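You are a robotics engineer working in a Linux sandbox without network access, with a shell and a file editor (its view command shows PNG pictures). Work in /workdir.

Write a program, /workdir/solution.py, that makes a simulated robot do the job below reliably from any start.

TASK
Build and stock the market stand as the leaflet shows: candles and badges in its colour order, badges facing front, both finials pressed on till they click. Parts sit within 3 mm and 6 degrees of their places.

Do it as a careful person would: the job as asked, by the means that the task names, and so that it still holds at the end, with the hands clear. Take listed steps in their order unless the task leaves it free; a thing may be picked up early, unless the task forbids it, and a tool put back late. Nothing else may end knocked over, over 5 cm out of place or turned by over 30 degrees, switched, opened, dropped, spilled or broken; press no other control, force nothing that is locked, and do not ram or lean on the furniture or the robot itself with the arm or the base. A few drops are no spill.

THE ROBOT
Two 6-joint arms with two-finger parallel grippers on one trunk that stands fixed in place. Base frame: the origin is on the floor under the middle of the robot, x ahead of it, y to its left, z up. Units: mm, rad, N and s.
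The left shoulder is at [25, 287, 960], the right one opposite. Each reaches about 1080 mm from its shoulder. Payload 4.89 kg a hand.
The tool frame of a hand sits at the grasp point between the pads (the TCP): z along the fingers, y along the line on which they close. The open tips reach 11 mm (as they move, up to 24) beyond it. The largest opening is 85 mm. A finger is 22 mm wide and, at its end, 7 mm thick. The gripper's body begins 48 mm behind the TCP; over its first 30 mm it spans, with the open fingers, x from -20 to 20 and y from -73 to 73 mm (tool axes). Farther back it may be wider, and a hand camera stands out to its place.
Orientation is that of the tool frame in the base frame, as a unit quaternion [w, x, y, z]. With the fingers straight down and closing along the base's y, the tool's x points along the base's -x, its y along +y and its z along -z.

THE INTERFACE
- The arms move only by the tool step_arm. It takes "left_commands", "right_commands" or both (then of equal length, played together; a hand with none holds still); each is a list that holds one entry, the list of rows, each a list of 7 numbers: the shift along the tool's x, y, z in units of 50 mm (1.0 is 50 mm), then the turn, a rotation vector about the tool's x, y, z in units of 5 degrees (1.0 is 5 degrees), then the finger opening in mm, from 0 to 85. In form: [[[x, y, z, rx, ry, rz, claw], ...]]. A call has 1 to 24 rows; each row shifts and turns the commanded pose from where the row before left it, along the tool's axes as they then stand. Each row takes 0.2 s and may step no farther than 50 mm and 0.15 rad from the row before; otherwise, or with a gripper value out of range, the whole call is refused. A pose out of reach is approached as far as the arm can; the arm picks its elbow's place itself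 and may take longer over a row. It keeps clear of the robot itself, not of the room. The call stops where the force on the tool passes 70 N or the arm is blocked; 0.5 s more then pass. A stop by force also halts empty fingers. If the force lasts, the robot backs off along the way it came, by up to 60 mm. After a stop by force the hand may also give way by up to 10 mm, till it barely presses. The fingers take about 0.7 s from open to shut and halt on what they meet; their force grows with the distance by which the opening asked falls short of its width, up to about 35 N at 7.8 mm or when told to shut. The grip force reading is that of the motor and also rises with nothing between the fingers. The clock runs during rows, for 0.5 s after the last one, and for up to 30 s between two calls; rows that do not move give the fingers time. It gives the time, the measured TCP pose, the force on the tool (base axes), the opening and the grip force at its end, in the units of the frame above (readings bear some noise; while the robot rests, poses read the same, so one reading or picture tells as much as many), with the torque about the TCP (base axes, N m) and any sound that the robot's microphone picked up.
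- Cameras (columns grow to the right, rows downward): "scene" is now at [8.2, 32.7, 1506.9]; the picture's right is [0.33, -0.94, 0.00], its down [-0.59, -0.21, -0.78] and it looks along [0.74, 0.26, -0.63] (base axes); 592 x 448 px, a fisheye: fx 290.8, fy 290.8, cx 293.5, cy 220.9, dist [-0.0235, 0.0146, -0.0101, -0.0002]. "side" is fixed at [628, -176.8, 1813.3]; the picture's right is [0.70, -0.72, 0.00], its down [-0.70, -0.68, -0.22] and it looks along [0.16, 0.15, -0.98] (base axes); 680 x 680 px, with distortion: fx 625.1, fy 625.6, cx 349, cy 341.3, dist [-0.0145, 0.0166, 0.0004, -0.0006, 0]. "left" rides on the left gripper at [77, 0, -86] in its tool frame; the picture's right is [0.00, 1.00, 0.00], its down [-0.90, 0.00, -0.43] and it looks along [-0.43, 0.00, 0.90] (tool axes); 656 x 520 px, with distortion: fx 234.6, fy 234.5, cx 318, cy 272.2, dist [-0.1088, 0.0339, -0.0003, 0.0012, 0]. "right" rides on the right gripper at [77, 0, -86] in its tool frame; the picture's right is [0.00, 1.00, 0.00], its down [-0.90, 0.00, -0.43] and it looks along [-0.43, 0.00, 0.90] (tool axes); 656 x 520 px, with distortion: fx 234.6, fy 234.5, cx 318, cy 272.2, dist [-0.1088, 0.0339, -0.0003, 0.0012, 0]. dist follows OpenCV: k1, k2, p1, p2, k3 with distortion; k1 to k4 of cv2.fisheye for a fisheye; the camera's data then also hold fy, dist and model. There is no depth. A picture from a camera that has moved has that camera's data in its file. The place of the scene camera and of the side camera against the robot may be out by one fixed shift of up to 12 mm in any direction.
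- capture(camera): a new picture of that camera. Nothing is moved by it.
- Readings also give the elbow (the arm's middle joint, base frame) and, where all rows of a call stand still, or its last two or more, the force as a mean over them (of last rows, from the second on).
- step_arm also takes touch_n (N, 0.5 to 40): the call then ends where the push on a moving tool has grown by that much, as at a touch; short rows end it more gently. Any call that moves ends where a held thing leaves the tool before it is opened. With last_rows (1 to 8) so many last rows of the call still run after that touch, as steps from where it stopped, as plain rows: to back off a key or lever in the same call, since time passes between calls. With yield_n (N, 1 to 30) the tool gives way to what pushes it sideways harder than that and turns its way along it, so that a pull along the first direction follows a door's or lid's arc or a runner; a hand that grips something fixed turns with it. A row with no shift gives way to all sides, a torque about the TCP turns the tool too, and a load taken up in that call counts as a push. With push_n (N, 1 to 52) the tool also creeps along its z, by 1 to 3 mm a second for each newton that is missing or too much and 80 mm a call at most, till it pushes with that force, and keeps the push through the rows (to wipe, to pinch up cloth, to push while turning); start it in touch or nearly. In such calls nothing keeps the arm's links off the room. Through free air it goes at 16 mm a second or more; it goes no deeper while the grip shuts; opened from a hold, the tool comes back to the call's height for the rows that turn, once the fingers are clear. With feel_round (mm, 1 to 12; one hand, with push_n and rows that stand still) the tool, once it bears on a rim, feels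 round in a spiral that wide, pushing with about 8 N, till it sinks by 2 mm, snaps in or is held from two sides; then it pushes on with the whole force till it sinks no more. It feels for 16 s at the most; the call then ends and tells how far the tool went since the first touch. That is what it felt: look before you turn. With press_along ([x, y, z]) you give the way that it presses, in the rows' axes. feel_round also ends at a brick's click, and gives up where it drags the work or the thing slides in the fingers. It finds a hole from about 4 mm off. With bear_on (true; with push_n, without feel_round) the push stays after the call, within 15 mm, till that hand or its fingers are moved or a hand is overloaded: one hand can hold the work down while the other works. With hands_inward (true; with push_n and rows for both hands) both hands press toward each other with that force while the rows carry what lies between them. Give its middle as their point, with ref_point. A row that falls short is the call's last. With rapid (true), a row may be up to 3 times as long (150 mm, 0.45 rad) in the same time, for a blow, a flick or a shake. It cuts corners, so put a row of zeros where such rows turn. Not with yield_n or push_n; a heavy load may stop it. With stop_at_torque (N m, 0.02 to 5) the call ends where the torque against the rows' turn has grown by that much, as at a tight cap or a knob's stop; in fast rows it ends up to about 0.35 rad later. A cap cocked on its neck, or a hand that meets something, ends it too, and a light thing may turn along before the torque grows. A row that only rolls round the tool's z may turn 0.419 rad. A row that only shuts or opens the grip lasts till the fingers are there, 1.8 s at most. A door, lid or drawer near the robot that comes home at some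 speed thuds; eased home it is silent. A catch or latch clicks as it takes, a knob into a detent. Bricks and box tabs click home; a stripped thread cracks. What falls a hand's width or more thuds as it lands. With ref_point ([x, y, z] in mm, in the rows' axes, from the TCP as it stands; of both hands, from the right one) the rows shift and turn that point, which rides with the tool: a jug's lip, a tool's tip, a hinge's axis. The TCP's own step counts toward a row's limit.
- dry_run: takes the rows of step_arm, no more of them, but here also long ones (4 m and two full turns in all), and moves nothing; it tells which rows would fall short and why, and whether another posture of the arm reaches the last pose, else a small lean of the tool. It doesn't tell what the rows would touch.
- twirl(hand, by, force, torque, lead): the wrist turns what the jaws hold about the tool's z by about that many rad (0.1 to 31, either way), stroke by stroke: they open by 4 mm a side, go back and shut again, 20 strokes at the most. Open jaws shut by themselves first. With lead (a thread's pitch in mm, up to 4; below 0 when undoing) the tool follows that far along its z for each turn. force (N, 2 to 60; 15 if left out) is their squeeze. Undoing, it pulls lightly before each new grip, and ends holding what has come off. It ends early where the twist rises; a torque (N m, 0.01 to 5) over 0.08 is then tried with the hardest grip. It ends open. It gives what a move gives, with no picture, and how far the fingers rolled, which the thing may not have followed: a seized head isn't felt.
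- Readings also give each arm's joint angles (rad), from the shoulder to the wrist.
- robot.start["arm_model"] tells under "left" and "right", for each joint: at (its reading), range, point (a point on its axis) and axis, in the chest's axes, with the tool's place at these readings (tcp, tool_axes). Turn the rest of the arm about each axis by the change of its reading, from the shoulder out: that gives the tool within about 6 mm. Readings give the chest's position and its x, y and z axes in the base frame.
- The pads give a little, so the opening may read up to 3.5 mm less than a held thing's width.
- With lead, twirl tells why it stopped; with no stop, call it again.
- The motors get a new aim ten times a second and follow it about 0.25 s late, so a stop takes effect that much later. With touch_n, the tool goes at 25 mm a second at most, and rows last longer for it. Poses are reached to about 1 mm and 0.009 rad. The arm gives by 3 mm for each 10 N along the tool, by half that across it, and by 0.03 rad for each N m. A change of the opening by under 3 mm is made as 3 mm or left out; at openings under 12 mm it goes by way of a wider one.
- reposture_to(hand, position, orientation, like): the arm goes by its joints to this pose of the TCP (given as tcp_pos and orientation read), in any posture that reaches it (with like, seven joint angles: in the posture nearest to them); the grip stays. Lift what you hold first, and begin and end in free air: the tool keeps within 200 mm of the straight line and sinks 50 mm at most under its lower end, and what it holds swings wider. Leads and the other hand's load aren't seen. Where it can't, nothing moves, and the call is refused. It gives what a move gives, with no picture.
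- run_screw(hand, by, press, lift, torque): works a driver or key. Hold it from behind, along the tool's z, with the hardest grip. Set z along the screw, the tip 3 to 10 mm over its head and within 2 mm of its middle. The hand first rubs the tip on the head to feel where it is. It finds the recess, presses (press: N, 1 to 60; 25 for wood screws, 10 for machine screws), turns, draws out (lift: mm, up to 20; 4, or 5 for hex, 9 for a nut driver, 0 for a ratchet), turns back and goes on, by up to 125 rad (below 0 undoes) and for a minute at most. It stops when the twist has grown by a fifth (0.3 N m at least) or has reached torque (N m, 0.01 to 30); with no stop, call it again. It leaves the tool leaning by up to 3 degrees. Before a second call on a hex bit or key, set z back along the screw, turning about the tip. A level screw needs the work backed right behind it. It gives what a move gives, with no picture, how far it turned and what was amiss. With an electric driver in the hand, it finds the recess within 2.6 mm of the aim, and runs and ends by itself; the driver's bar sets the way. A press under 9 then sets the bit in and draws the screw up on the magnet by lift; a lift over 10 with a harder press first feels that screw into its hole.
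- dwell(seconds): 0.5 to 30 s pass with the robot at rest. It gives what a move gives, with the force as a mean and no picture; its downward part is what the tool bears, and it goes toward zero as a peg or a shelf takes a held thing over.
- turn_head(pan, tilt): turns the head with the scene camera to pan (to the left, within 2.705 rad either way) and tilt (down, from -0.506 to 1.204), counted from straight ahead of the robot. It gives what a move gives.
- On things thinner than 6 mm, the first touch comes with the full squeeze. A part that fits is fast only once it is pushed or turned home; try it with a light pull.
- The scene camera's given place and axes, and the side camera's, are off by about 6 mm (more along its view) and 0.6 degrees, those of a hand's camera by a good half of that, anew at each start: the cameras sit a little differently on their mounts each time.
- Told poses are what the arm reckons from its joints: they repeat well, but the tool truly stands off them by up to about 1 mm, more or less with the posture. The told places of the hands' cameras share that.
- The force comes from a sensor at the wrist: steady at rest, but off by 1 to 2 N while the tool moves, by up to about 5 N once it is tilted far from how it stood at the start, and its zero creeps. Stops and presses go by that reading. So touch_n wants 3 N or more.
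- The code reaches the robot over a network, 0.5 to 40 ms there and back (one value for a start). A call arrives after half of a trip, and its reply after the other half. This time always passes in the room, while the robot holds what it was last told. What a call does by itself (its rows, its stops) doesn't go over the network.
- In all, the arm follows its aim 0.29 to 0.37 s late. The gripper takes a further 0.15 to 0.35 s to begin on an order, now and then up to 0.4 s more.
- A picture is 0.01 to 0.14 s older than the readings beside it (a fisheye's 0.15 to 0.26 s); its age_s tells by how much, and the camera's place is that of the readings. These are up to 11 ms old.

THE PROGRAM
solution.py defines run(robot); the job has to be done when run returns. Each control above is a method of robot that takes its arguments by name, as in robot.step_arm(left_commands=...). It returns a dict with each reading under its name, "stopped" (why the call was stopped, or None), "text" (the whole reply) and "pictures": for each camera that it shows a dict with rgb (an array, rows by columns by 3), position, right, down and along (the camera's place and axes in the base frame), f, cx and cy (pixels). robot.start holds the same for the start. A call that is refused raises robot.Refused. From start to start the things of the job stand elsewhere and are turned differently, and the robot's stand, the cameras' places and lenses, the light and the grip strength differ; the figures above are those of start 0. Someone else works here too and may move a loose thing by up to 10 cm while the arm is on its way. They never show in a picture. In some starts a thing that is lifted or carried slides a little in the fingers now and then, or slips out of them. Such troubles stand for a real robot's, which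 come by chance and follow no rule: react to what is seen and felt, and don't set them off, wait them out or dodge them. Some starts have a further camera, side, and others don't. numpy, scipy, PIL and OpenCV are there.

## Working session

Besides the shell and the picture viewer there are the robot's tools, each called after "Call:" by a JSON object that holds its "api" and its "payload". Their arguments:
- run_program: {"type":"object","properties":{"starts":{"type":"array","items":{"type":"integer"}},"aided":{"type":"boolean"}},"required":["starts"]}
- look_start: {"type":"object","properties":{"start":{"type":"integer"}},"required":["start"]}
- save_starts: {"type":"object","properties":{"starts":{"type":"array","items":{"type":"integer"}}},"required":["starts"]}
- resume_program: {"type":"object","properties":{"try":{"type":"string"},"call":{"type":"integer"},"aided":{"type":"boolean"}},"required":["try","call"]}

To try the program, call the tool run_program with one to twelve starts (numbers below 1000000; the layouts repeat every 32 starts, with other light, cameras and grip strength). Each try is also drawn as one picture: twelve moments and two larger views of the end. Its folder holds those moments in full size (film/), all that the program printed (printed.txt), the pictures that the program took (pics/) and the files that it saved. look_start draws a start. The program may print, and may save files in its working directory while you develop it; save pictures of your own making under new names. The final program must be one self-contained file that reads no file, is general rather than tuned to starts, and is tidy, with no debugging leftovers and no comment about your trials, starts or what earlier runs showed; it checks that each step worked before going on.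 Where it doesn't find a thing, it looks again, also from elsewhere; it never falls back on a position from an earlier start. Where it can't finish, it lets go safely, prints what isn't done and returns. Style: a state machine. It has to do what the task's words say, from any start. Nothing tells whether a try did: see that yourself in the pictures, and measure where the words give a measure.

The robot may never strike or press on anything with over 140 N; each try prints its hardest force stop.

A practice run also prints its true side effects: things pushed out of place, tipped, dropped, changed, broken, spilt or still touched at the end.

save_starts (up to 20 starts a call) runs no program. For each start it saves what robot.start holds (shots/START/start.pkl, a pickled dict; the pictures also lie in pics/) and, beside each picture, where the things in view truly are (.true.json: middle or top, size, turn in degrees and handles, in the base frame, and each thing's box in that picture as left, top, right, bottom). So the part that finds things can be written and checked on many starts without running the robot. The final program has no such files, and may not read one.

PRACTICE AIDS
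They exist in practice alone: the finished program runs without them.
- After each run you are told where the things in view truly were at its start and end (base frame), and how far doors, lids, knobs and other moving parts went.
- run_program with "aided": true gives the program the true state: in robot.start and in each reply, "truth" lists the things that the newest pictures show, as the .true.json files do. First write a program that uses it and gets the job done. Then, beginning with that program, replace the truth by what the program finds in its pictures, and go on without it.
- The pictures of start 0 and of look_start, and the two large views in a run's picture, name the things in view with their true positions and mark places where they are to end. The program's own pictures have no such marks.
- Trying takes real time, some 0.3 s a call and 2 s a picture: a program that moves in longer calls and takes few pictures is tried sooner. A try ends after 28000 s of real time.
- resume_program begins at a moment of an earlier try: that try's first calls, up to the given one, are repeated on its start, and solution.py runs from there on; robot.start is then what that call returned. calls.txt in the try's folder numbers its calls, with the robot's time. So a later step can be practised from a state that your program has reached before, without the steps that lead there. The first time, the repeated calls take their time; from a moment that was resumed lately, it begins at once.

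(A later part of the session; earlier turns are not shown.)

```bash
cd /workdir && cat src/e_arm.py src/f_plan.py
```

```text
# ---------------------------------------------------------------------------
# The arms
# ---------------------------------------------------------------------------

DOWN = turn(EY, 180)            # the tool with its fingers down and its camera on the robot's side
ARM_LENGTH = 817.0              # upper arm and forearm
WRIST_LINK, TOOL_LENGTH = 100.0, 242.0
MAX_STRETCH = ARM_LENGTH - 9.0
MAX_ROLL = 168.0
WRIST_BOX = np.array([[0, 0, 0, 55, 55, 55]], float)


class Trouble(Exception):
    """A step did not work out."""


def tool_pose(position, yaw=0.0, tilt=0.0, cant=0.0):
    """Tilt swings the fingers away from the camera's side; cant swings them along the closing line."""
    return pose(position) @ turn(EZ, yaw) @ turn(EX, cant) @ turn(EY, -tilt) @ DOWN


def tool_angles(T):
    yaw, cant, pitch = Rotation.from_matrix((T @ DOWN)[:3, :3]).as_euler("ZXY", degrees=True)
    return np.array([yaw, -pitch, cant])


class Hand:
    """One arm with its gripper and camera."""

    def __init__(self, robot, name):
        self.robot, self.name = robot, name
        self.sign = 1.0 if name == "left" else -1.0
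        start, model = robot.start, robot.start["arm_model"][name]
        points = np.array(model["point"], float)
        self.shoulder = points[0] + start["chest position"]
        self.offset = float((points[5] - points[0]) @ np.array(model["axis"][1]))
        u, _, vt = np.linalg.svd(np.array(model["tool_axes"], float).T)
        self.told_mount = inverse(pose(start[name + "_tcp_pos"], u @ vt)) @ camera_pose(start["pictures"][name])
        self.mount, self.gain = self.told_mount.copy(), np.ones(3, np.float32)
        self.claw, self.load, self.skew = 85.0, None, np.eye(4)
        self.note(start)

    def note(self, reply):
        w, x, y, z = reply[self.name + "_orientation"]
        self.tool = pose(reply[self.name + "_tcp_pos"], Rotation.from_quat([x, y, z, w]).as_matrix()) @ self.skew
        self.force = np.array(reply[self.name + "_force"], float)
        self.opening = float(reply[self.name + "_opening"])
        self.stopped, self.text = reply.get("stopped"), reply.get("text", "")

    def posture(self, T):
        """Stretch of the arm, roll of the last joint, and the places of the wrist's joints, for tool poses."""
        x, z = T[..., :3, 0], T[..., :3, 2]
        wrist = T[..., :3, 3] - TOOL_LENGTH * z
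        dx, dy = wrist[..., 0] - self.shoulder[0], wrist[..., 1] - self.shoulder[1]
        heading = np.arctan2(dy, dx) - np.arcsin(np.clip(self.offset / np.hypot(dx, dy), -1, 1))
        across = np.stack([-np.sin(heading), np.cos(heading), 0 * heading], -1)
        link = unit(np.cross(z, across))
        knuckle = wrist - WRIST_LINK * link
        forearm_end = knuckle - self.offset * across
        roll = np.degrees(np.arctan2((np.cross(link, x) * z).sum(-1), -(link * x).sum(-1)))
        return np.linalg.norm(forearm_end - self.shoulder, axis=-1), roll, (knuckle, forearm_end)

    def strain(self, T):
        """How awkward tool poses are for the arm; endless where it cannot reach them."""
        stretch, roll, _ = self.posture(T)
        cost = (np.maximum(stretch - 750, 0) / 45) ** 2 + (np.maximum(np.abs(roll) - 135, 0) / 25) ** 2
        return np.where((stretch <= MAX_STRETCH) & (np.abs(roll) <= MAX_ROLL), cost + (roll / 250) ** 2, np.inf)

    def within_reach(self, T):
        """The pose, drawn level toward the shoulder as far as is needed to reach it."""
        for _ in range(8):
            excess = self.posture(T)[0] - MAX_STRETCH
            if excess <= 0:
                break
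            T = pose(unit((self.shoulder - T[:3, 3]) * (1, 1, 0)) * (excess + 1.0)) @ T
        return T

    def solids(self, T, opening):
        wrist = [(pose(point), WRIST_BOX) for point in self.posture(T)[2]]
        return [(T, np.vstack([finger_boxes(opening), HAND_BODY]))] + wrist

    def line(self, A, B, step=45.0):
        """Poses from A to B, turning the way round that the last joint allows."""
        first, last = tool_angles(A), tool_angles(B)
        wanted = self.posture(B)[1] - self.posture(A)[1]
        change = last - first
        change[0] -= 360 * np.round((change[0] - wanted) / 360)
        count = int(max(1, np.ceil(distance(A, B) / step), np.ceil(np.abs(change).sum() / 8.0)))
        poses = [tool_pose(A[:3, 3] + s * (B[:3, 3] - A[:3, 3]), *(first + s * change))
                 for s in np.arange(1, count + 1) / count]
        return [self.within_reach(T) for T in poses[:-1]] + [B]

    def follow(self, poses, **options):
        """Go through the poses; False where the move was stopped."""
        rows, last = [], self.tool
        for T in poses:
            twist = twist_between(last, T)
            count = int(max(1, np.ceil(np.linalg.norm(twist[:3]) / 49), np.ceil(np.linalg.norm(twist[3:]) / 0.145)))
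            for i in range(count):
                along = spin(twist[3:] * i / count).T @ twist[:3]
                rows.append([*along / count / 50, *np.degrees(twist[3:]) / count / 5])
            last = T
        for chunk in np.array_split(np.array(rows), -(-len(rows) // 24)):
            self.send(chunk, **options)
            if self.stopped:
                return False
        return True

    def send(self, rows, **options):
        commands = [[[float(v) for v in row] + [float(self.claw)] for row in rows]]
        self.note(self.robot.step_arm(**{self.name + "_commands": commands}, **options))

    def go(self, T, step=45.0, **options):
        return self.follow(self.line(self.tool, T, step), **options)

    def rise(self, height, step=45.0, **options):
        return self.go(self.within_reach(shift(z=height) @ self.tool), step, **options)

    def press(self, force, **options):
        """Push straight down."""
        self.send(np.zeros((3, 6)), push_n=force, press_along=[float(v) for v in -self.tool[2, :3]], **options)

    def grip(self, opening):
        self.claw = opening
        self.send(np.zeros((1, 6)))

    def take(self, thing, held):
        """From now on the thing rides with the tool, at the pose held, and slides about the pads if at all."""
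        self.load, thing.holder, thing.parent, thing.pose = thing, self, None, held
        thing.pivot = carry(inverse(held), (0, 0, 10))

    def look(self):
        return View(self, self.robot.capture(camera=self.name)["pictures"][self.name], self.opening)

    def trust(self, view):
        """Take the tool to be where a fitted view, just taken, has it."""
        self.skew = inverse(view.told_tool) @ view.tool
        self.tool = view.tool


# ---------------------------------------------------------------------------
# Planning: clearance, grips and routes
# ---------------------------------------------------------------------------

FAR = 30.0                      # wider gaps count as this wide
TABLE = (shift(z=TABLE_Z), np.array([[1000, 0, -50, 480, 900, 50]], float))
TILTS = (-20, -10, 0, 8, 16, 24, 32, 40, 48)
PAD_WIDTH = 22.0


def box_set(solids):
    """Middles, axes and half sizes, in the base frame, of all the boxes of some solids."""
    return (np.vstack([carry(T, boxes[:, :3]) for T, boxes in solids]),
            np.vstack([np.broadcast_to(T[:3, :3].T, (len(boxes), 3, 3)) for T, boxes in solids]),
            np.vstack([boxes[:, 3:] for _, boxes in solids]))


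def obstacles_of(things, table=True):
    return box_set([TABLE] * table + [(thing.world(), thing.shape.boxes) for thing in things])


def gaps(solids, obstacles):
    """For each box of the obstacles, the gap to the nearest box of the solids; below 0 where they overlap."""
    (middle_a, axes_a, half_a), (middle_b, axes_b, half_b) = box_set(solids), obstacles
    apart = middle_b[None] - middle_a[:, None]
    outside = np.maximum(np.abs(np.einsum("jkl,ijl->ijk", axes_b, apart)) - half_b, 0)
    i, j = np.nonzero(np.linalg.norm(outside, axis=2) - np.linalg.norm(half_a, axis=1)[:, None] < FAR)
    crossed = np.cross(axes_a[i][:, :, None], axes_b[j][:, None]).reshape(-1, 9, 3)
    ways = unit(np.concatenate([axes_a[i], axes_b[j], crossed + 1e-6 * EZ], 1))
    room = (np.abs(ways @ apart[i, j, :, None]) - np.abs(ways @ axes_a[i].transpose(0, 2, 1)) @ half_a[i, :, None]
            - np.abs(ways @ axes_b[j].transpose(0, 2, 1)) @ half_b[j, :, None])
    result = np.full(len(middle_b), FAR)
    np.minimum.at(result, j, room.max((1, 2), initial=-np.inf))
    return result


class Handling:
    """How a kind of part is held and seated.

    A hold is a pose in the part's axes, at the lowest height of the finger tips, with the height
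    over it where the pads should bear, and a cost. The part looks the same after each of its
    turns. It enters its seat by depth, and the hand is clear of it once it has risen by clear.
    """

    def __init__(self, kind, holds, width, turns, depth, clear, slack=9.0):
        self.kind, self.width, self.opening, self.depth, self.clear = kind, width, width + slack, depth, clear
        self.turns = np.array([turn(EZ, 360.0 * i / turns) for i in range(turns)])
        self.grips, body = [], box_set([(np.eye(4), SHAPES[kind].boxes)])
        for (hold, bearing, cost), tilt, flip in itertools.product(holds, TILTS, (0, 180) if turns == 1 else (0,)):
            grip = hold @ turn(EZ, flip) @ self.grip(bearing, tilt)
            if gaps([(grip, HAND_BODY)], body).min() > 3:
                self.grips.append((grip, cost + ((tilt - 8) / (24 if tilt > 8 else 18)) ** 2))

    def grip(self, bearing, tilt):
        """The tool's pose over a hold, with the pads' lowest corner level with it and their middle over it."""
        t, tip = np.radians(max(abs(tilt), 0.01)), finger_reach(self.width)
        behind = bearing * np.tan(t)
        ahead = min(bearing / np.tan(t), PAD_WIDTH / np.cos(t) - behind)
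        along = (behind - ahead) / 2 - tip * np.sin(t) + PAD_WIDTH / 2 * np.cos(t)
        return tool_pose((np.sign(tilt) * along, 0, tip * np.cos(t) + PAD_WIDTH / 2 * np.sin(t)), 0, tilt)

    def strains(self, hand, T, grip):
        """The tool's poses for a grip on each turn of a part at T, and their strain there and on the way up."""
        tools = T @ self.turns @ grip
        return tools, np.maximum(hand.strain(tools), hand.strain(shift(z=self.clear) @ tools))


def holds_along(floor, bearing):
    return [(shift(x, 0, floor), bearing, (x / 45) ** 2) for x in (0, -25, 25, -50, 50, -75, 75)]


HANDLING = {handling.kind: handling for handling in (
    Handling("base", [(shift(x, 0, 15.5) @ turn(EZ, 90), 2.5, 0) for x in (-140, 140)], 20, 1, 0, 25, slack=3.0),
    Handling("side", [(shift(10, 0, 42), 15, 0), (shift(30, 0, 56), 15, 0.8), (shift(-24, 0, 22), 15, 1.2)],
             9, 1, 12, 66),
    Handling("candle shelf", holds_along(1.5, 6), 54, 2, 16, 35),
    Handling("badge shelf", holds_along(1.5, 6), 54, 2, 16, 35),
    Handling("badge", [(shift(0, -2, 21), 9, 0)], 6, 1, 15.5, 45),
    Handling("candle", [(shift(z=55), 12, 0)], 22, 24, 48, 60),
    Handling("post", [(shift(z=60), 13, 0), (shift(z=68), 9, 0.5)], 14, 24, 11, 72),
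    Handling("sign", holds_along(14, 11), 16, 2, 45, 58),
    Handling("finial", [(shift(z=1.5), 5, 0)], 20, 24, 8, 30),
)}


def between_pads(held, grip):
    """A part's pose in the tool once the pads have squared and centred it; grip is the one aimed at."""
    aimed = inverse(grip)
    square = pose((0, 0, 10)) @ pose(axes=spin(np.cross(held[:3, 1], aimed[:3, 1]))) @ pose((0, 0, -10)) @ held
    return shift(y=aimed[1, 3] - square[1, 3]) @ square


def crowding(hand, tool, opening, obstacles):
    """A cost for what stands near the hand at a pose; endless where it would touch."""
    gap = gaps(hand.solids(tool, opening), obstacles)
    return ((np.maximum(8 - gap, 0) / 5) ** 2).sum() if gap.min() > 0.5 else np.inf


def roomiest(hand, tools, costs, opening, obstacles):
    """The cost and the index of the best of some tool poses, with their crowding counted in."""
    best = (np.inf, 0)
    for i in np.argsort(costs):
        if costs[i] >= best[0]:
            break
        best = min(best, (costs[i] + crowding(hand, tools[i], opening, obstacles), i))
    return best


class Plan:
    """Which hand takes a part with which grip, and with which of its turns it takes and seats it."""

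    def __init__(self, cost, part, hand, grip, pick_turn=np.eye(4), seat_turn=np.eye(4)):
        self.cost, self.part, self.hand, self.grip = cost, part, hand, grip
        self.pick_turn, self.seat_turn, self.handling = pick_turn, seat_turn, HANDLING[part.kind]


def plan_move(part, seat, hands, things):
    """The best plan that brings a part to the pose seat, or None."""
    handling, options, best = HANDLING[part.kind], [], None
    for hand, (grip, cost) in itertools.product(hands, handling.grips):
        pick, place = handling.strains(hand, part.world(), grip), handling.strains(hand, seat, grip)
        options.append((cost + pick[1].min() + place[1].min(), cost, hand, grip, pick, place))
    obstacles = obstacles_of([thing for thing in things if thing is not part])
    for least, cost, hand, grip, pick, place in sorted(options, key=lambda option: option[0]):
        if least >= (best.cost if best else np.inf):
            break
        (cost_a, a), (cost_b, b) = [roomiest(hand, *end, handling.opening, obstacles) for end in (pick, place)]
        if cost + cost_a + cost_b < (best.cost if best else np.inf):
            best = Plan(cost + cost_a + cost_b, part, hand, grip, handling.turns[a], handling.turns[b])
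    return best


def effort(bases, demands, hands, things):
    """For each of some poses of the base, what it costs to bring the demanded parts to their places on it."""
    total = np.zeros(len(bases))
    for part, place in demands:
        handling, least = HANDLING[part.kind], np.full(len(bases), 8.0)
        obstacles = obstacles_of([thing for thing in things if thing is not part])
        for hand, (grip, cost) in itertools.product(hands, handling.grips):
            cost += roomiest(hand, *handling.strains(hand, part.world(), grip), handling.opening, obstacles)[0]
            if np.isfinite(cost):
                least = np.minimum(least, cost + handling.strains(hand, (bases @ place)[:, None], grip)[1].min(1))
        total += least + least ** 2 / 3
    return total


def slide_path(A, B):
    """Poses of a thing that slides on the table from A to B."""
    change = (yaw_of(B) - yaw_of(A) + 180) % 360 - 180
    steps = np.linspace(0, 1, 2 + int(distance(A, B) / 10 + abs(change) / 3))
    return np.array([pose(s * (B[:3, 3] - A[:3, 3])) @ A @ turn(EZ, s * change) for s in steps])


def plan_slide(base, demands, hands, things, room_at):
    """A plan and a goal for drawing the base to where the work is easiest; None where it is best left."""
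    here, handling = base.world(), HANDLING["base"]
    rim = np.c_[base.shape.rows[:, :3], np.ones(len(base.shape.rows))][::3]

    def room(poses):
        return room_at((poses @ rim.T).transpose(0, 2, 1)).min(1)

    moves = np.array(list(itertools.product(range(-240, 41, 20), range(-140, 141, 20), range(-120, 121, 10))), float)
    goals = np.array([shift(x, y) @ here @ turn(EZ, yaw) for x, y, yaw in moves])
    moves, goals = moves[room(goals) > 6], goals[room(goals) > 6]
    efforts = effort(np.r_[[here], goals], demands, hands, things)
    best, least = None, efforts[0]
    costs = (efforts[1:] + np.maximum(24 - room(goals), 0) / 12
             + 2.0 + np.hypot(*moves[:, :2].T) / 120 + np.abs(moves[:, 2]) / 50)
    obstacles = obstacles_of([thing for thing in things if base not in thing.lineage()])
    for i in np.argsort(costs):
        if costs[i] >= least:
            break
        path = slide_path(here, goals[i])
        squeeze = (np.maximum(4 - room(path).min(), 0) / 8) ** 2
        for hand, (grip, cost) in itertools.product(hands, handling.grips):
            cost += costs[i] + squeeze + handling.strains(hand, path[:, None], grip)[1].max()
            if cost < least:
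                cost += max(crowding(hand, T @ grip, handling.opening, obstacles) for T in path[::2])
                if cost < least:
                    best, least = (Plan(cost, base, hand, grip), goals[i]), cost
    return best


def route(hand, goal, things):
    """Poses up, across and down to the goal, as low as keeps the hand and its load well clear."""
    obstacles = obstacles_of([thing for thing in things if thing is not hand.load])

    def clear(T):
        load = [(T @ hand.load.pose, hand.load.shape.boxes)] if hand.load else []
        return gaps(hand.solids(T, max(hand.opening, hand.claw)) + load, obstacles).min() > 16

    for z in np.arange(max(hand.tool[2, 3], goal[2, 3]), 1200, 15):
        up, over = hand.within_reach(at_height(hand.tool, z)), hand.within_reach(at_height(goal, z))
        if all(clear(T) for T in [over, up] + hand.line(up, over, 15)):
            return up, over, goal
    raise Trouble("there is no free way for the hand")
```

```bash
cd /workdir && cat src/g_job.py dev/tail.py dev/lib.py
```

```text
# ---------------------------------------------------------------------------
# The job
# ---------------------------------------------------------------------------

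BADGE_COLOURS = ("orange", "green", "blue", "purple")
CANDLE_COLOURS = ("red", "yellow", "green", "purple")
BADGE_SPOTS = [(-101 + 12 * i, 58.5 - i, 0) for i in ROW]       # on the leaflet, in the picture of the finished stand
CANDLE_SPOTS = [(103.6 + 26.9 * i, 31, 0) for i in ROW]         # and in the one from above

# Poses to look over the table from: position, yaw and tilt.
TOURS = {
    "right": [((860, -290, 1000), 0, 0), ((880, -240, 980), 0, 20), ((900, -20, 950), 0, 45),
              ((870, 10, 1000), 0, 20), ((790, 10, 1000), 0, 0)],
    "left": [((800, 320, 1000), 0, 0), ((900, 320, 980), 0, 10)],
}
LOOK_HEIGHT = 920.0

# How far a pose may be off: mm along and degrees about the thing's own axes.
SETTLED = (1.5, 1.5, 0.3, 0.05, 0.05, 0.7)
IN_SEAT = (0.5, 0.5, 0.4, 0.5, 0.5, 0.3)
IN_TRAY = (0.8, 0.8, 0.5, 1.5, 1.5, 0.7)
IN_HAND = (1.0, 0.4, 0.7, 0.4, 1.5, 0.4)


class Step:
    """A place on the base, the part that belongs there, and the steps whose parts carry it."""

    def __init__(self, kind, colour, place, supports=()):
        self.kind, self.colour, self.place, self.supports = kind, colour, place, supports
        self.part = None

    def __str__(self):
        return f"{self.colour} {self.kind}"

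    def seat(self, base):
        """Where the part has to go, as its supports really stand."""
        if not self.supports:
            return base.world() @ self.place
        x, y, z = self.place[:3, 3]
        first, last = self.supports[0], self.supports[-1]
        xs = (x - 50, x + 50) if first is last else (first.place[0, 3], last.place[0, 3])
        left, right = [carry(support.part.pose @ inverse(support.place), (at, y, z + HANDLING[self.kind].depth))
                       for support, at in zip((first, last), xs)]
        yaw = 0 if self.kind == "finial" else np.degrees(np.arctan2(*(right - left)[1::-1]))
        return base.world() @ at_height(pose((left + right) / 2), z) @ turn(EZ, yaw)


def leaflet_steps(badges, candles):
    sides = [Step("side", "brown", shift(x, 0, 8) @ turn(EZ, 90)) for x in (-125, 125)]
    lower = Step("candle shelf", "pink", shift(0, -30, 56), sides)
    upper = Step("badge shelf", "teal", shift(0, 30, 92), sides)
    posts = [Step("post", "amber", shift(x, 30, 93), [upper]) for x in (-100, 100)]
    return (sides + [lower, upper]
            + [Step("badge", colour, shift(44 * i, 30, 88.5), [upper]) for colour, i in zip(badges, ROW)]
            + [Step("candle", colour, shift(54 * i, -30, 20), [lower]) for colour, i in zip(candles, ROW)]
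            + posts + [Step("sign", "cream", shift(0, 30, 175), posts)]
            + [Step("finial", "red", post.place @ shift(z=119), [post]) for post in posts])


class Job:
    """The state machine. Each state is a method that returns the next one."""

    def __init__(self, robot):
        self.hands = [Hand(robot, "left"), Hand(robot, "right")]
        self.left, self.right = self.hands
        self.hand = None
        self.things, self.loose, self.steps, self.views = [], [], [], []
        self.base = self.tray = self.leaflet = self.step = self.plan = self.goal = None

    def run(self):
        state = self.survey
        while state:
            try:
                log("state", state.__name__, quiet=True)  #dev
                state = state()
            except Trouble as trouble:
                print(f"{self.step or 'start'}: {trouble}")
                return

    # ----- moving and looking -----

    def use(self, hand):
        """Park the other arm, so that this one has the table to itself."""
        if hand is not self.hand:
            other = self.right if hand is self.left else self.left
            self.travel(other, tool_pose((470, 460 * other.sign, 1050)))
            self.hand = hand

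    def travel(self, hand, goal):
        for T in route(hand, goal, self.things):
            if (distance(T, hand.tool) > 1.5 or angle(T, hand.tool) > 1) and not hand.go(T, 32 if hand.load else 45):
                raise Trouble(f"the {hand.name} arm was stopped: {hand.stopped}")

    def look_from(self, hand, T):
        self.use(hand)
        self.travel(hand, hand.within_reach(T))
        return hand.look()

    def tour(self, hand):
        return [self.look_from(hand, tool_pose(*stop)) for stop in TOURS[hand.name]]

    def circle(self, hand, thing, yaws, height):
        """Views of a thing with the hand turned by each of the yaws."""
        views = []
        for yaw in yaws:
            over = at_height(pose(thing.world()[:3, 3]), height) @ turn(EZ, yaw)
            tools = [hand.within_reach(over @ tool_pose((x, y, 0), 0, tilt))
                     for x in (-40, 0, 40) for y in (-50, 0, 50) for tilt in (0, 20)]
            tools = [T for T in tools if hand.strain(T) < np.inf
                     and crowding(hand, T, hand.claw, obstacles_of(self.things)) == 0]
            if tools:
                best = max(tools, key=lambda T: self.last_view(hand).moved_to(T).coverage(thing))
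                views.append(self.look_from(hand, best))
        return views

    def last_view(self, hand):
        return [view for view in self.views if view.hand is hand][-1]

    def find(self, kind, colour, views, z, yaws, spread):
        for score, T in ColourMap(views).places(SHAPES[kind].marks, shift(z=z), yaws, 2):
            thing = Thing(kind, colour, T)
            fit(views, {thing: spread}, self.things, (12, 8, 4, 2))
            log("find", kind, round(score, 2), thing.pose[:3, 3], round(yaw_of(thing.pose), 1), round(lean_of(thing.pose), 1), round(agreement(views, [thing], self.things), 2))  #dev
            if score > 0.45:
                self.things.append(thing)
                return thing
        raise Trouble(f"the {kind} is not to be seen")

    def fill_tray(self, views):
        def add(kind, colour, T):
            self.loose.append(Thing(kind, colour, T, self.tray))
            self.things.append(self.loose[-1])
            return self.loose[-1]

        for x in (35, 90):
            add("side", "brown", shift(x, 70, 4) @ turn(EZ, 90))
        for x in (-90, -30):
            add("post", "amber", shift(x, 115, 5))
        for kind, y, colours in (("badge", -120, BADGE_COLOURS), ("candle", -55, CANDLE_COLOURS)):
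            row = [add(kind, None, shift(58 * i, y, 4)) for i in ROW]
            table = [[presence(views, Thing(kind, colour, part.world()), []) for colour in colours] for part in row]
            order, lead = best_order(np.array([table]), colours)
            log(kind, order, round(lead, 2))  #dev
            for part, colour in zip(row, order):
                part.colour = colour
        x, y = self.tray.pose[:2, 3]
        on_tray = ColourMap(views, self.things, ((x - 130, x + 130), (y - 130, y + 130)))
        for score, T in on_tray.places(SHAPES["finial"].marks, shift(z=TABLE_Z + TRAY_TOP), [0], 2):
            log("finial", round(score, 2), (inverse(self.tray.pose) @ T)[:3, 3])  #dev
            add("finial", "red", inverse(self.tray.pose) @ T)

    # ----- states -----

    def survey(self):
        for hand in self.hands:
            hand.claw = 20.0
        self.views = views = self.tour(self.right)
        self.base = self.find("base", "wood", views, TABLE_Z, FULL_TURN, ON_TABLE)
        self.tray = self.find("tray", "wood", views, TABLE_Z, FULL_TURN, ON_TABLE)
        self.leaflet = self.find("leaflet", "cream", views[1:3], TABLE_Z, np.arange(-150, -30, 3.0), LEANING)
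        views += self.circle(self.right, self.base, (-60, 75), 950)
        fit(views, {self.base: ON_TABLE, self.tray: ON_TABLE}, self.things, (10, 6, 3, 2, 2), calibrate=True)
        self.fill_tray(views)
        self.views = self.views + self.tour(self.left)
        self.views += self.circle(self.left, self.base, (0, -75, 60), 950)
        fit(self.views, {self.base: ON_TABLE}, self.things, (10, 6, 3, 2, 2), calibrate=True)
        log("base", self.base.pose[:3, 3], round(yaw_of(self.base.pose), 2), [round(agreement([v], [self.base], self.things), 2) for v in self.views])  #dev
        views = self.views[len(views):]
        for kind, colour in (("candle shelf", "pink"), ("badge shelf", "teal"), ("sign", "cream")):
            self.loose.append(self.find(kind, colour, views, RACK_Z, HALF_TURN, ON_RACK))
        return self.read_leaflet

    def read_leaflet(self):
        (badges, sure_a), (candles, sure_b) = [
            max((read_row(view, self.leaflet, spots, colours) for view in self.views), key=lambda found: found[1])
            for spots, colours in ((BADGE_SPOTS, BADGE_COLOURS), (CANDLE_SPOTS, CANDLE_COLOURS))]
        print("leaflet: badges", *badges, "; candles", *candles)
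        log("leads", round(sure_a, 2), round(sure_b, 2))  #dev
        self.steps = leaflet_steps(badges, candles)
        return self.make_room

    def parts_for(self, step):
        return [part for part in self.loose if (part.kind, part.colour) == (step.kind, step.colour)]

    def make_room(self):
        """Draw the base to where the arms reach all its places, if they do so badly where it lies."""
        demands = [(self.parts_for(step)[0], step.place) for step in self.steps
                   if step.kind in ("side", "badge", "finial") and abs(step.place[0, 3]) > 50]
        room_at = ColourMap(self.views, self.things).room_around(self.base)
        found = plan_slide(self.base, demands, self.hands, self.things, room_at)
        if not found:
            return self.choose
        self.plan, self.goal = found
        log("slide to", self.goal[:3, 3], round(yaw_of(self.goal)), self.plan.hand.name, round(self.plan.cost, 1))  #dev
        return self.approach

    def choose(self):
        self.step = next((step for step in self.steps if not step.part), None)
        if not self.step:
            return self.finish
        plans = [plan_move(part, self.step.seat(self.base), self.hands, self.things) for part in self.parts_for(self.step)]
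        if not any(plans):
            raise Trouble("no grip reaches both the part and its place")
        self.plan = min(filter(None, plans), key=lambda plan: plan.cost)
        log("==", str(self.step), self.plan.hand.name, tool_angles(self.plan.grip).round(), round(self.plan.cost, 1))  #dev
        return self.approach

    def grip_pose(self):
        return self.plan.part.world() @ self.plan.pick_turn @ self.plan.grip

    def spot(self, reaches):
        """Look at the part to be taken, and bring its pose up to date."""
        part, view = self.plan.part, self.hand.look()
        before = part.world()  #dev
        if part.parent:
            free = {part.parent: SETTLED, part: (3, 3, 0.3, 0.05, 0.05, 0.05) if part.kind == "finial" else IN_TRAY}
        else:
            free = {part: SETTLED if part is self.base else (2, 2, 1.5, 1, 1.5, 1)}
        fit([view], free, self.things, reaches)
        self.hand.trust(view)
        log("spot", twist_between(before, part.world())[:3], edge_count([view], [part], self.things), round(presence([view], part, self.things), 2), "skew", self.hand.skew[:3, 3])  #dev
        keep(view, free, self.things)  #dev

    def approach(self):
        hand = self.plan.hand
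        self.use(hand)
        hand.claw = self.plan.handling.opening
        over = shift(z=self.plan.handling.clear) @ self.grip_pose()
        self.travel(hand, hand.within_reach(at_height(over, max(LOOK_HEIGHT, over[2, 3]))))
        self.spot((6, 3, 2))
        return self.descend

    def descend(self):
        hand, goal = self.hand, self.grip_pose()
        if not hand.follow(hand.line(hand.tool, shift(z=self.plan.handling.clear) @ goal) + [shift(z=6) @ goal], touch_n=6):
            log(hand.stopped, hand.force)  #dev
            raise Trouble("the fingers met something")
        self.spot((4, 2))
        goal = self.grip_pose()
        hand.go(at_height(goal, hand.tool[2, 3]))
        hand.go(goal, 2.0, touch_n=4)
        log("at grip", twist_between(goal, hand.tool)[:3], hand.stopped, hand.force)  #dev
        return self.grasp

    def grasp(self):
        hand, plan = self.hand, self.plan
        held = inverse(hand.tool) @ plan.part.world() @ plan.pick_turn
        hand.grip(0.0)
        log("grasp", hand.opening, hand.force, twist_between(inverse(plan.grip), held)[:3])  #dev
        if not -4 < hand.opening - plan.handling.width < 2:
            raise Trouble("the fingers did not close on the part")
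        if plan.part is self.base:
            return self.slide
        hand.take(plan.part, between_pads(held, plan.grip))
        return self.lift

    def slide(self):
        hand, base = self.hand, self.base
        grip = inverse(base.world()) @ hand.tool
        path = slide_path(base.world(), self.goal)
        hand.follow([T @ grip for T in path[1:]])
        log("slid", hand.stopped, hand.force, hand.opening, twist_between(self.goal @ grip, hand.tool)[:3])  #dev
        base.put(shift(z=TABLE_Z) @ turn(EZ, 0) @ pose((*(hand.tool @ inverse(grip))[:2, 3], 0)) @ turn(EZ, yaw_of(hand.tool @ inverse(grip))))
        hand.grip(self.plan.handling.opening)
        hand.rise(30)
        views = self.circle(hand, base, (0,), 950)
        before = base.pose  #dev
        fit(views, {base: ON_TABLE}, self.things, (12, 8, 4, 2))
        log("base", base.pose[:3, 3], round(yaw_of(base.pose), 1), twist_between(before, base.pose), edge_count(views, [base], self.things))  #dev
        return self.choose

    def lift(self):
        hand = self.hand
        if not hand.rise(20, 4.0, touch_n=15):
            log(hand.stopped, hand.force)  #dev
            raise Trouble("the part does not come free")
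        self.loose.remove(self.plan.part)
        return self.bring

    def seated_tool(self):
        return self.step.seat(self.base) @ self.plan.seat_turn @ inverse(self.plan.part.pose)

    def bring(self):
        self.travel(self.hand, shift(z=self.plan.handling.depth + 9) @ self.seated_tool())
        return self.align

    def align(self):
        hand, part = self.hand, self.plan.part
        view = hand.look()
        before = part.pose, self.base.pose  #dev
        free = {self.base: SETTLED, part: IN_HAND}
        free.update({step.part: IN_SEAT for step in self.steps[:4] + list(self.step.supports) if step.part})
        fit([view], free, self.things, (5, 3, 2))
        hand.trust(view)
        keep(view, free, self.things)  #dev
        log("align part", tw(before[0], part.pose), edge_count([view], [part], self.things), "base", tw(before[1], self.base.pose), edge_count([view], list(free)[2:] + [self.base], self.things), "skew", hand.skew[:3, 3])  #dev
        return self.insert

    def offset(self):
        """The held part's pose against its seat: mm and degrees in the seat's axes."""
        twist = twist_between(self.step.seat(self.base) @ self.plan.seat_turn, self.plan.part.world())
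        return np.r_[twist[:3], np.degrees(twist[3:])]

    def insert(self):
        hand, depth = self.hand, self.plan.handling.depth
        for _ in range(3):
            hand.go(shift(z=depth + 2.5) @ self.seated_tool())
            log("steer", self.offset(), quiet=True)  #dev
            if np.hypot(*self.offset()[:2]) < 0.35:
                break
        if hand.rise(depth - 4 - self.offset()[2], 1.2, touch_n=4):
            hand.rise(-2.5 - self.offset()[2], 2.0, touch_n=6)
        log("down", self.offset(), hand.stopped, hand.force)  #dev
        if self.offset()[2] > 2:
            hand.press(12 if self.step.kind != "finial" else 30, feel_round=3)
            log("felt", self.offset(), hand.stopped, hand.force, extra(hand.text))  #dev
        if self.offset()[2] > 4:
            keep(hand.look(), [self.base, self.plan.part], self.things)  #dev
            raise Trouble("the part does not go in")
        return self.release

    def release(self):
        hand, part, step = self.hand, self.plan.part, self.step
        seat = step.seat(self.base)
        hand.grip(self.plan.handling.opening)
        hand.load = None
        part.put(seat, self.base)
        step.part = part
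        hand.rise(self.plan.handling.clear + 10, 15)
        return self.verify

    def verify(self):
        part, view = self.plan.part, self.hand.look()
        free = {self.base: SETTLED, part: (1, 1, 1.5, 1.5, 1.5, 1)}
        free.update({step.part: IN_SEAT for step in self.steps[:4] if step.part not in (None, part)})
        fit([view], free, self.things, (5, 3, 2))
        keep(view, free, self.things)  #dev
        log("verify", tw(self.step.place, part.pose), edge_count([view], [part], self.things), round(presence([view], part, self.things), 2))  #dev
        return self.choose

    def finish(self):
        for hand in self.hands:
            self.travel(hand, tool_pose((470, 460 * hand.sign, 1050)))
        print("The stand is built and stocked.")


def run(robot):
    Job(robot).run()


# ---- dev harness ----
import pickle, os, time, traceback, glob
np.set_printoptions(suppress=True, precision=1, linewidth=250)
LOG = []
CLOCK = {'calls': 0, 't': 0.0, 'pics': 0}
def log(*a, quiet=False):
    LOG.append(f"[{CLOCK['calls']} {CLOCK['t']:.0f}s p{CLOCK['pics']}] " + ' '.join(str(x) for x in a).replace('np.float64', ''))
    if OFFLINE: print(LOG[-1]) if not quiet or OFFLINE > 1 else None
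    else:
        with open('log.txt', 'a') as f: f.write(('. ' if quiet else '') + LOG[-1] + '\n')
def tw(A, B):
    t = twist_between(A, B); return np.r_[t[:3], np.degrees(t[3:])]
def extra(text):
    return ' | '.join(l for l in text.split('\n') if not l.startswith(('t:', 'left_', 'right_', 'chest', 'head')))
def keep(view, free, things): pass
OFFLINE = 0
class Recorder:
    def __init__(s, robot, past=None, upto=0):
        s.robot, s.past, s.upto, s.i = robot, past, upto, 0
        s.Refused = getattr(robot, 'Refused', RuntimeError)
        s.start = past[0] if past else robot.start
        s.file = open('record.pkl', 'wb') if robot else None
        s.dump(s.start)
    def dump(s, x):
        if s.file: pickle.dump(pack(x), s.file); s.file.flush()
    def __getattr__(s, name):
        def call(**k):
            replay = s.past and s.i + 1 < len(s.past) and (CLOCK['calls'] < s.upto or not s.robot)
            if replay:
                s.i += 1; r = s.past[s.i]
                if r['call'] != name: raise SystemError(f"replay wants {name}, has {r['call']} at {CLOCK}")
                r = unpack(r)
            elif not s.robot: raise SystemError('end of record')
            else:
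                r = dict(getattr(s.robot, name)(**k)); r['call'] = name; r['args'] = k
            s.dump(r)
            if name == 'capture': CLOCK['pics'] += 1
            else: CLOCK['calls'] += 1
            CLOCK['t'] = r.get('t', CLOCK['t'])
            if name != 'capture' and extra(r['text']): log('>', extra(r['text']), quiet=True)
            return r
        return call
def pack(r):
    r = dict(r); r['pictures'] = {k: dict(p, rgb=p['rgb'] if isinstance(p['rgb'], bytes) else cv2.imencode('.png', np.asarray(p['rgb']), [16, 1])[1].tobytes()) for k, p in r.get('pictures', {}).items()}
    return r
def unpack(r):
    r = dict(r); r['pictures'] = {k: dict(p, rgb=cv2.imdecode(np.frombuffer(p['rgb'], np.uint8), 1)) for k, p in r.get('pictures', {}).items()}
    return r
def load_record(name):
    out = []
    with open(glob.glob(f'/workdir/runs/{name}/record.pkl')[0], 'rb') as f:
        try:
            while True: out.append(pickle.load(f))
        except EOFError: pass
    out[0] = unpack(out[0])
    return out
RESUME = None
def run(robot):
    t0 = time.time()
    r = Recorder(robot, load_record(RESUME[0]), RESUME[1]) if RESUME else Recorder(robot)
    try: Job(r).run()
    except Exception: log(traceback.format_exc()); print(traceback.format_exc()[-400:])
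    print(CLOCK, round(time.time() - t0), round(time.process_time()))
import glob,pickle,sys,os,json,time
def source(skip=()): return ''.join(open(f).read() for f in sorted(glob.glob('/workdir/src/*.py')) if os.path.basename(f)[0] not in skip)
exec(compile(source(),'src','exec'))
np.set_printoptions(suppress=True,precision=2,linewidth=200)
class FakeRobot:
    def __init__(s,n): s.start=pickle.load(open(f'/workdir/shots/{n%32}/start.pkl','rb'))
def truth(n):
    th={}
    for f in glob.glob(f'/workdir/shots/{n%32}/pics/*.true.json'):
        for t in json.load(open(f))['things']: th[(t['name'],tuple(t['centre']))]=t
    return [th[k] for k in sorted(th)]
def draw(v,things,k=2,allt=None):
    im=cv2.resize(np.clip(v.rgb[:,:,::-1],0,255).astype(np.uint8),None,fx=k,fy=k,interpolation=cv2.INTER_CUBIC)
    for m in matches_of([v],things,allt or things,2):
        e,w,loc=m.errors()
        for p,ee in zip(v.lens(loc),e):
            c=(0,255,0) if abs(ee)<.5 else (0,200,255) if abs(ee)<1.2 else (0,0,255)
            cv2.circle(im,tuple(np.round(((p+.5)*k-.5)*8).astype(int)),7,c,-1,cv2.LINE_AA,3)
    return im
def grid(ims,c,name='/workdir/v/a.png'):
    ims=list(ims)
    while len(ims)%c: ims.append(ims[0]*0)
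    cv2.imwrite(name,np.vstack([np.hstack(ims[i:i+c]) for i in range(0,len(ims),c)]))
def P(x,y,z,yaw=0): return shift(x,y,z)@turn(EZ,yaw)
class R0:
    def __init__(s,st): s.start=st
SURV=[1,5,6,9,12,15,17,21,26,27,28,30]
def survey(n):
    st,sh=pickle.load(open(f'/workdir/runs/007_start{n}/shots.pkl','rb')); r=R0(st)
    H={k:Hand(r,k) for k in('left','right')}
    return H,[View(H[s['cam']],s,s['opening']) for s in sh]
KIND={'stall stand base':('base','wood'),'badge shelf':('badge shelf','teal'),'candle shelf':('candle shelf','pink'),'stall sign':('sign','cream')}
def true_things(n):
    out={}
    for t in truth(n):
        if t['name'] in KIND:
            k,c=KIND[t['name']]; x,y,z=t['centre']; T=P(x,y,z-t['size'][2]/2,t['yaw'])
            if k=='base': T=T@shift(0,1,0)
            out[k]=Thing(k,c,T); out[k].tilt=t['tilt']
    c=np.array([t['centre'] for t in truth(n) if t['name']=='stall candle']); yaw=[t['yaw'] for t in truth(n) if t['name']=='stall candle'][0]
    out['tray']=Thing('tray','wood',P(*c.mean(0)[:2],740,yaw)@shift(0,55,0))
    return out
```

View /workdir/start0/pics/000_scene.png

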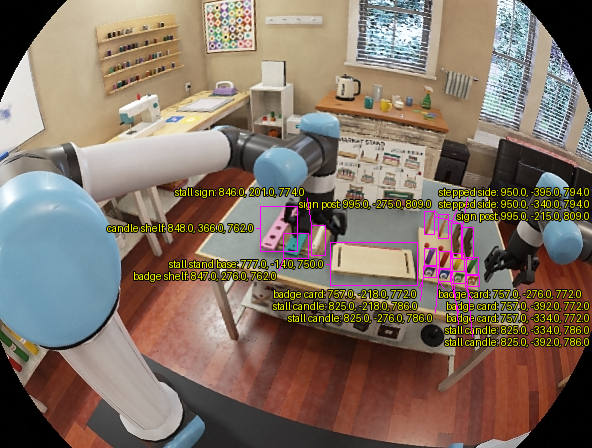

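```bash
cd /workdir && ls runs/008_start0 runs/008_start0/film; grep -v '^\. ' runs/008_start0/log.txt | cut -c1-260; head -20 runs/008_start0/calls.txt; tail -5 runs/008_start0/calls.txt; nproc
```

```text
runs/008_start0:
calls.txt
film
film.png
log.txt
pics
printed.txt
record.pkl
solution.py

runs/008_start0/film:
00_0s.png
01_19s.png
02_35s.png
03_61s.png
04_78s.png
05_96s.png
06_126s.png
07_152s.png
08_189s.png
09_224s.png
10_266s.png
11_301s.png
[11 14s p5] find base 0.58 [782.7 -14.8 737.7] 98.6 0.1 0.89
[11 14s p5] find tray 0.71 [ 884.1 -306.3  738.7] -90.5 0.0 0.74
[11 14s p5] find leaflet 1.0 [1141.8   11.9  739.6] -80.8 0.2 0.96
[14 24s p7] badge ['purple', 'blue', 'green', 'orange'] 0.31
[14 24s p7] candle ['purple', 'red', 'yellow', 'green'] 0.39
[14 24s p7] finial 1.0 [-30.   30.   17.4]
[14 24s p7] finial 1.0 [-90.   29.9  17.5]
[24 45s p12] base [775.8 -13.7 738.1] 98.99 [0.64, 0.97, 1.0, 1.0, 0.99, 0.95, 1.0, 0.94, 0.8, 0.85, 0.98, 0.99]
[24 45s p12] find candle shelf 0.79 [847.9 366.7 754.2] -0.9 0.2 0.92
[24 45s p12] find badge shelf 0.74 [846.6 276.2 754.2] -0.9 0.5 0.91
[24 45s p12] find sign 0.74 [845.7 201.2 753.8] -0.9 0.2 0.99
[24 45s p12] leads 0.31 0.35
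[24 45s p12] slide to [735.8 -13.7 738.1] 79 left 17.3
[26 55s p13] spot [ 0.2 -0.4 -0.2] (432, 435) 1.0 skew [-0.2  0.1 -0.7]
[27 61s p14] spot [-0.5  0.5  0. ] (194, 196) 1.0 skew [-0.  -0.   0.1]
[29 63s p14] at grip [ 0.  -0.5 -0.1] None [0.1 0.1 0.3]
[30 64s p14] grasp 20.0 [-0.7  1.6 -0.1] [ 0.3 -0.2  0.7]
[31 67s p14] slid None [2.5 0.4 0.4] 22.8 [-0.5  0.1  0.5]
[35 72s p15] base [754.9 -17.1 739.5] 86.0 [ -0.1 -15.6  -0.5  -0.   -0.    0.1] (430, 445)
[35 72s p15] == brown side right [-0. 16.  0.] 2.6
[40 84s p16] spot [-0.2  0.2  0.2] (129, 136) 1.0 skew [ 0.  -0.   0.2]
[41 89s p17] spot [ 1.1  0.  -0.1] (96, 100) 0.97 skew [ 0.1 -0.   0.3]
[43 92s p17] at grip [0.2 1.  0.2] None [ 1.5 -0.8  0.6]
[44 93s p17] grasp 8.8 [ 1.1 -2.1  0.4] [ 0.1 -1.   0.3]
[48 103s p18] align part [-0.7  0.2 -1.4 -0.1 -0.6 -0. ] (65, 74) base [ 0.   0.8 -0.3  0.   0.  -0.1] (233, 248) skew [-0.1 -0.1 -0.8]
[53 109s p18] down [ 0.4 -0.2  5.7 -0.1 -0.4  0. ] stopped in row 5 (right hand): the force on the tool changed by as much as was asked; the commanded pose now lies on the row's line, as far along as the tool got [-0.9 -0.6  1.7]
[54 126s p18] felt [ 0.9 -1.7  3.8  0.   0.5  3.6] None [ 5.3 -0.4  5.6] right joints allow a turn about the tool's z of: [5.934, 0.0] | the right tool went since the first touch: [-1.5, 0.8, -1.9]
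[56 129s p19] verify [ 0.5  0.1 -0.6  0.1 -0.8  0.3] (132, 132) 1.0
[56 129s p19] == brown side right [-0.  8.  0.] 2.1
[58 136s p20] spot [-0.1 -0.3  0.1] (118, 122) 1.0 skew [ 0.  -0.   0.4]
[59 141s p21] spot [ 0.8  0.2 -0.3] (99, 103) 0.91 skew [ 0.1 -0.1  0.1]
[61 143s p21] at grip [-0.2 -1.   0.1] None [ 1.2 -0.9  0.8]
[62 144s p21] grasp 8.8 [ 1.2 -0.5  0.2] [-0.3  0.7  0.1]
[66 154s p22] align part [ 0.2  0.1 -1.1 -0.  -0.7 -0.1] (71, 78) base [-0.1  0.9 -0.1  0.   0.   0.2] (246, 262) skew [ 0.1 -0.2 -0.2]
[71 161s p22] down [-0.1 -0.1  2.3  0.  -0.1  0. ] stopped in row 5 (right hand): the force on the tool changed by as much as was asked; the commanded pose now lies on the row's line, as far along as the tool got [-0.2 -0.2  1.5]
[72 178s p22] felt [ 0.8 -0.4 -0.3  0.2 -1.5  0.2] None [ 4.2 -1.2  8.6] right joints allow a turn about the tool's z of: [5.585, -0.349] | the right tool went since the first touch: [0.6, 0.7, -2.1]
[74 182s p23] verify [ 0.5 -0.4  1.  -0.4 -0.6 -0.1] (123, 125) 1.0
[74 182s p23] == pink candle shelf left [-0.  8.  0.] 0.1
[79 193s p24] spot [-0.  -0.5 -0.1] (314, 314) 0.91 skew [-0.  0. -0.]
[80 200s p25] spot [-0.  -0.1 -0.1] (175, 189) 0.96 skew [-0.  0. -0.]
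[82 202s p25] at grip [-0.1 -0.4  0.5] None [0.3 0.6 0. ]
[83 204s p25] grasp 54.0 [0.  0.3 0. ] [-0.2  0.3  0.5]
[87 211s p26] align part [-0.2 -0.4  0.8 -0.  -0.6  0. ] (127, 129) base [ 0.2 -0.1  0.   0.   0.  -0.1] (81, 82) skew [-0. -0.  0.]
[91 217s p26] down [ 0.3  0.1 -0.2 -0.1 -0.2  0.2] None [-0.8  1.1  4.2]
[93 220s p27] verify [ 0.2 -0.9  0.3  0.7  0.3  0.1] (260, 271) 0.84
[93 220s p27] == teal badge shelf left [-0.  8.  0.] 0.1
[96 225s p28] spot [-0.3 -0.3  0. ] (352, 352) 1.0 skew [-0.  0.  0.]
[97 231s p29] spot [0.2 0.1 0.1] (222, 223) 1.0 skew [ 0. -0.  0.]
[99 233s p29] at grip [-0.5  0.1 -0.4] None [-0.2  0.6  0.4]
[100 235s p29] grasp 54.0 [-0.1  0.7  0.2] [-0.4  0.  -0.5]
[104 242s p30] align part [ 0.  -0.5 -3.6 -0.1 -0.3 -0.1] (174, 180) base [ 0.2 -0.3 -0.1 -0.  -0.  -0.2] (133, 145) skew [-0.1 -0.  -0.3]
[108 248s p30] down [ 0.5 -0.7  0.4 -0.3 -0.6  0.3] stopped in row 8 (left hand): the force on the tool changed by as much as was asked; the commanded pose now lies on the row's line, as far along as the tool got [-0.7  0.8  1.2]
[110 250s p31] verify [-0.1 -0.2  0.2  0.6  0.2 -0. ] (300, 305) 1.0
[110 250s p31] == blue badge right [-0.  8.  0.] 1.1
[115 261s p32] spot [ 0.2 -0.2  0.1] (34, 72) 0.64 skew [ 0.1 -0.1  0.4]
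[116 266s p33] spot [ 0.3  0.3 -0.1] (52, 67) 0.62 skew [ 0.1 -0.1  0.1]
[118 269s p33] at grip [0.1 0.2 0.8] None [ 0.6 -1.3  0.6]
[119 270s p33] grasp 5.5 [ 1.3 -1.3  1. ] [-0.3 -0.   0.8]
[123 279s p34] align part [ 0.6 -0.1  0.1 -0.  -0.4  0. ] (37, 50) base [-0.3 -0.2 -0.1  0.  -0.   0.3] (329, 356) skew [ 0.1  0.  -0.1]
[126 283s p34] down [0.2 0.  7.9 0.1 0.  0. ] stopped in row 6 (right hand): the force on the tool changed by as much as was asked; the commanded pose now lies on the row's line, as far along as the tool got [ 0.8 -0.4  2.6]
[127 301s p34] felt [ 1.4 -1.7  7.5  0.3 -0.3 -0.8] None [-4.  -0.1  9.8] right joints allow a turn about the tool's z of: [4.363, -1.745] | the right tool went since the first touch: [1.7, 0.6, -0.1]
1 1.0 s step_arm
2 3.0 s step_arm
3 5.3 s step_arm
4 6.1 s step_arm
5 6.1 s capture
6 7.4 s step_arm
7 8.2 s step_arm
8 8.2 s capture
9 9.9 s step_arm
10 10.7 s step_arm
11 10.8 s capture
12 11.8 s step_arm
13 13.2 s step_arm
14 13.3 s capture
15 14.5 s step_arm
16 14.5 s capture
17 19.2 s step_arm
18 20.3 s step_arm
19 20.3 s capture
20 24.4 s step_arm
158 280.0 s step_arm
159 281.8 s step_arm
160 283.4 s step_arm
161 300.7 s step_arm
162 300.7 s capture
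2
```

```bash
cd /workdir && ls -la v | head -40; cat dev/leaf0.py; grep '^\. ' runs/008_start0/log.txt | grep -v 'state\|joints allow' | head -50 | cut -c1-220
```

```text
total 20712
drwxr-xr-x  2 agent agent    4096 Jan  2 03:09 .
drwxr-xr-x 10 agent agent    4096 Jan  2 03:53 ..
-rw-r--r--  1 agent agent  224069 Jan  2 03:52 a.png
-rw-r--r--  1 agent agent 4012229 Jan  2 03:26 b.png
-rw-r--r--  1 agent agent 4662414 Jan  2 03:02 c.png
-rw-r--r--  1 agent agent    3233 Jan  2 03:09 cal0.pkl
-rw-r--r--  1 agent agent 3064680 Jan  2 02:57 sheet0.png
-rw-r--r--  1 agent agent 3079393 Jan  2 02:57 sheet1.png
-rw-r--r--  1 agent agent 3068510 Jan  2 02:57 sheet2.png
-rw-r--r--  1 agent agent 3071239 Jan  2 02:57 sheet3.png
import sys; sys.path.insert(0,'dev')
from rect import *
d=pickle.load(open('shots/0/start.pkl','rb')); p=d['pictures']['side']
def ray(p,uv):
    K=np.array([[p['f'],0,p['cx']],[0,p['fy'],p['cy']],[0,0,1]]); n=cv2.undistortPoints(np.array([[uv]],float),K,np.array(p['dist']))[0,0]
    return n[0]*p['right']+n[1]*p['down']+p['along']
def onz(p,uv,z): r=ray(p,uv); return p['position']+r*(z-p['position'][2])/r[2]
a,b=onz(p,(367,152),741),onz(p,(559,271),741); u=(b-a)/np.linalg.norm(b-a)
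r=ray(p,(668,133)); c=p['position']+r*((b-p['position'])@u)/(r@u)
print(a,b,np.linalg.norm(b-a),c,np.linalg.norm(c-b),np.degrees(np.arccos((c-b)[2]/np.linalg.norm(c-b))))
sh=pickle.load(open('runs/004_start0/shots.pkl','rb'))
n=np.cross([0,0,1],u)
ims=[]
for lean in (25,):
    v=np.array([0,0,1])*np.cos(np.radians(lean))+n*np.sin(np.radians(lean))
    s5=pickle.load(open('runs/005_start0/shots.pkl','rb'))
    for s in (p,sh[21],sh[22],s5[21]): ims.append(rect(s,(a+b)/2,u,v,(-210,210),(-20,340),2.2,grid=0))
cv2.imwrite('v/a.png',np.vstack([np.hstack(ims[:2]),np.hstack(ims[2:])]))
. [49 104s p18] steer [-1.  -0.2 14.7 -0.2  0.4  0. ]
. [50 104s p18] steer [ 0.4 -0.5 14.3  0.1 -0.1 -0.2]
. [51 105s p18] steer [ 0.   0.1 14.1  0.2 -0.1  0. ]
. [67 156s p22] steer [ 0.1 -0.9 14.9  0.  -0.   0. ]
. [68 156s p22] steer [-0.2  0.5 14.8  0.  -0.   0. ]
. [69 157s p22] steer [-0.2  0.4 14.8  0.  -0.   0. ]
. [88 212s p26] steer [-1.1  0.6 18.3 -0.   0.5  0.2]
. [89 213s p26] steer [ 0.3 -0.  19.  -0.3 -0.2  0.2]
. [105 243s p30] steer [-0.2  0.4 18.1  0.2  0.2  0.2]
. [106 244s p30] steer [-0.1 -0.1 18.  -0.4 -0.1  0.1]
. [124 280s p34] steer [-0.3 -0.2 18.5  0.1  0.   0. ]
```

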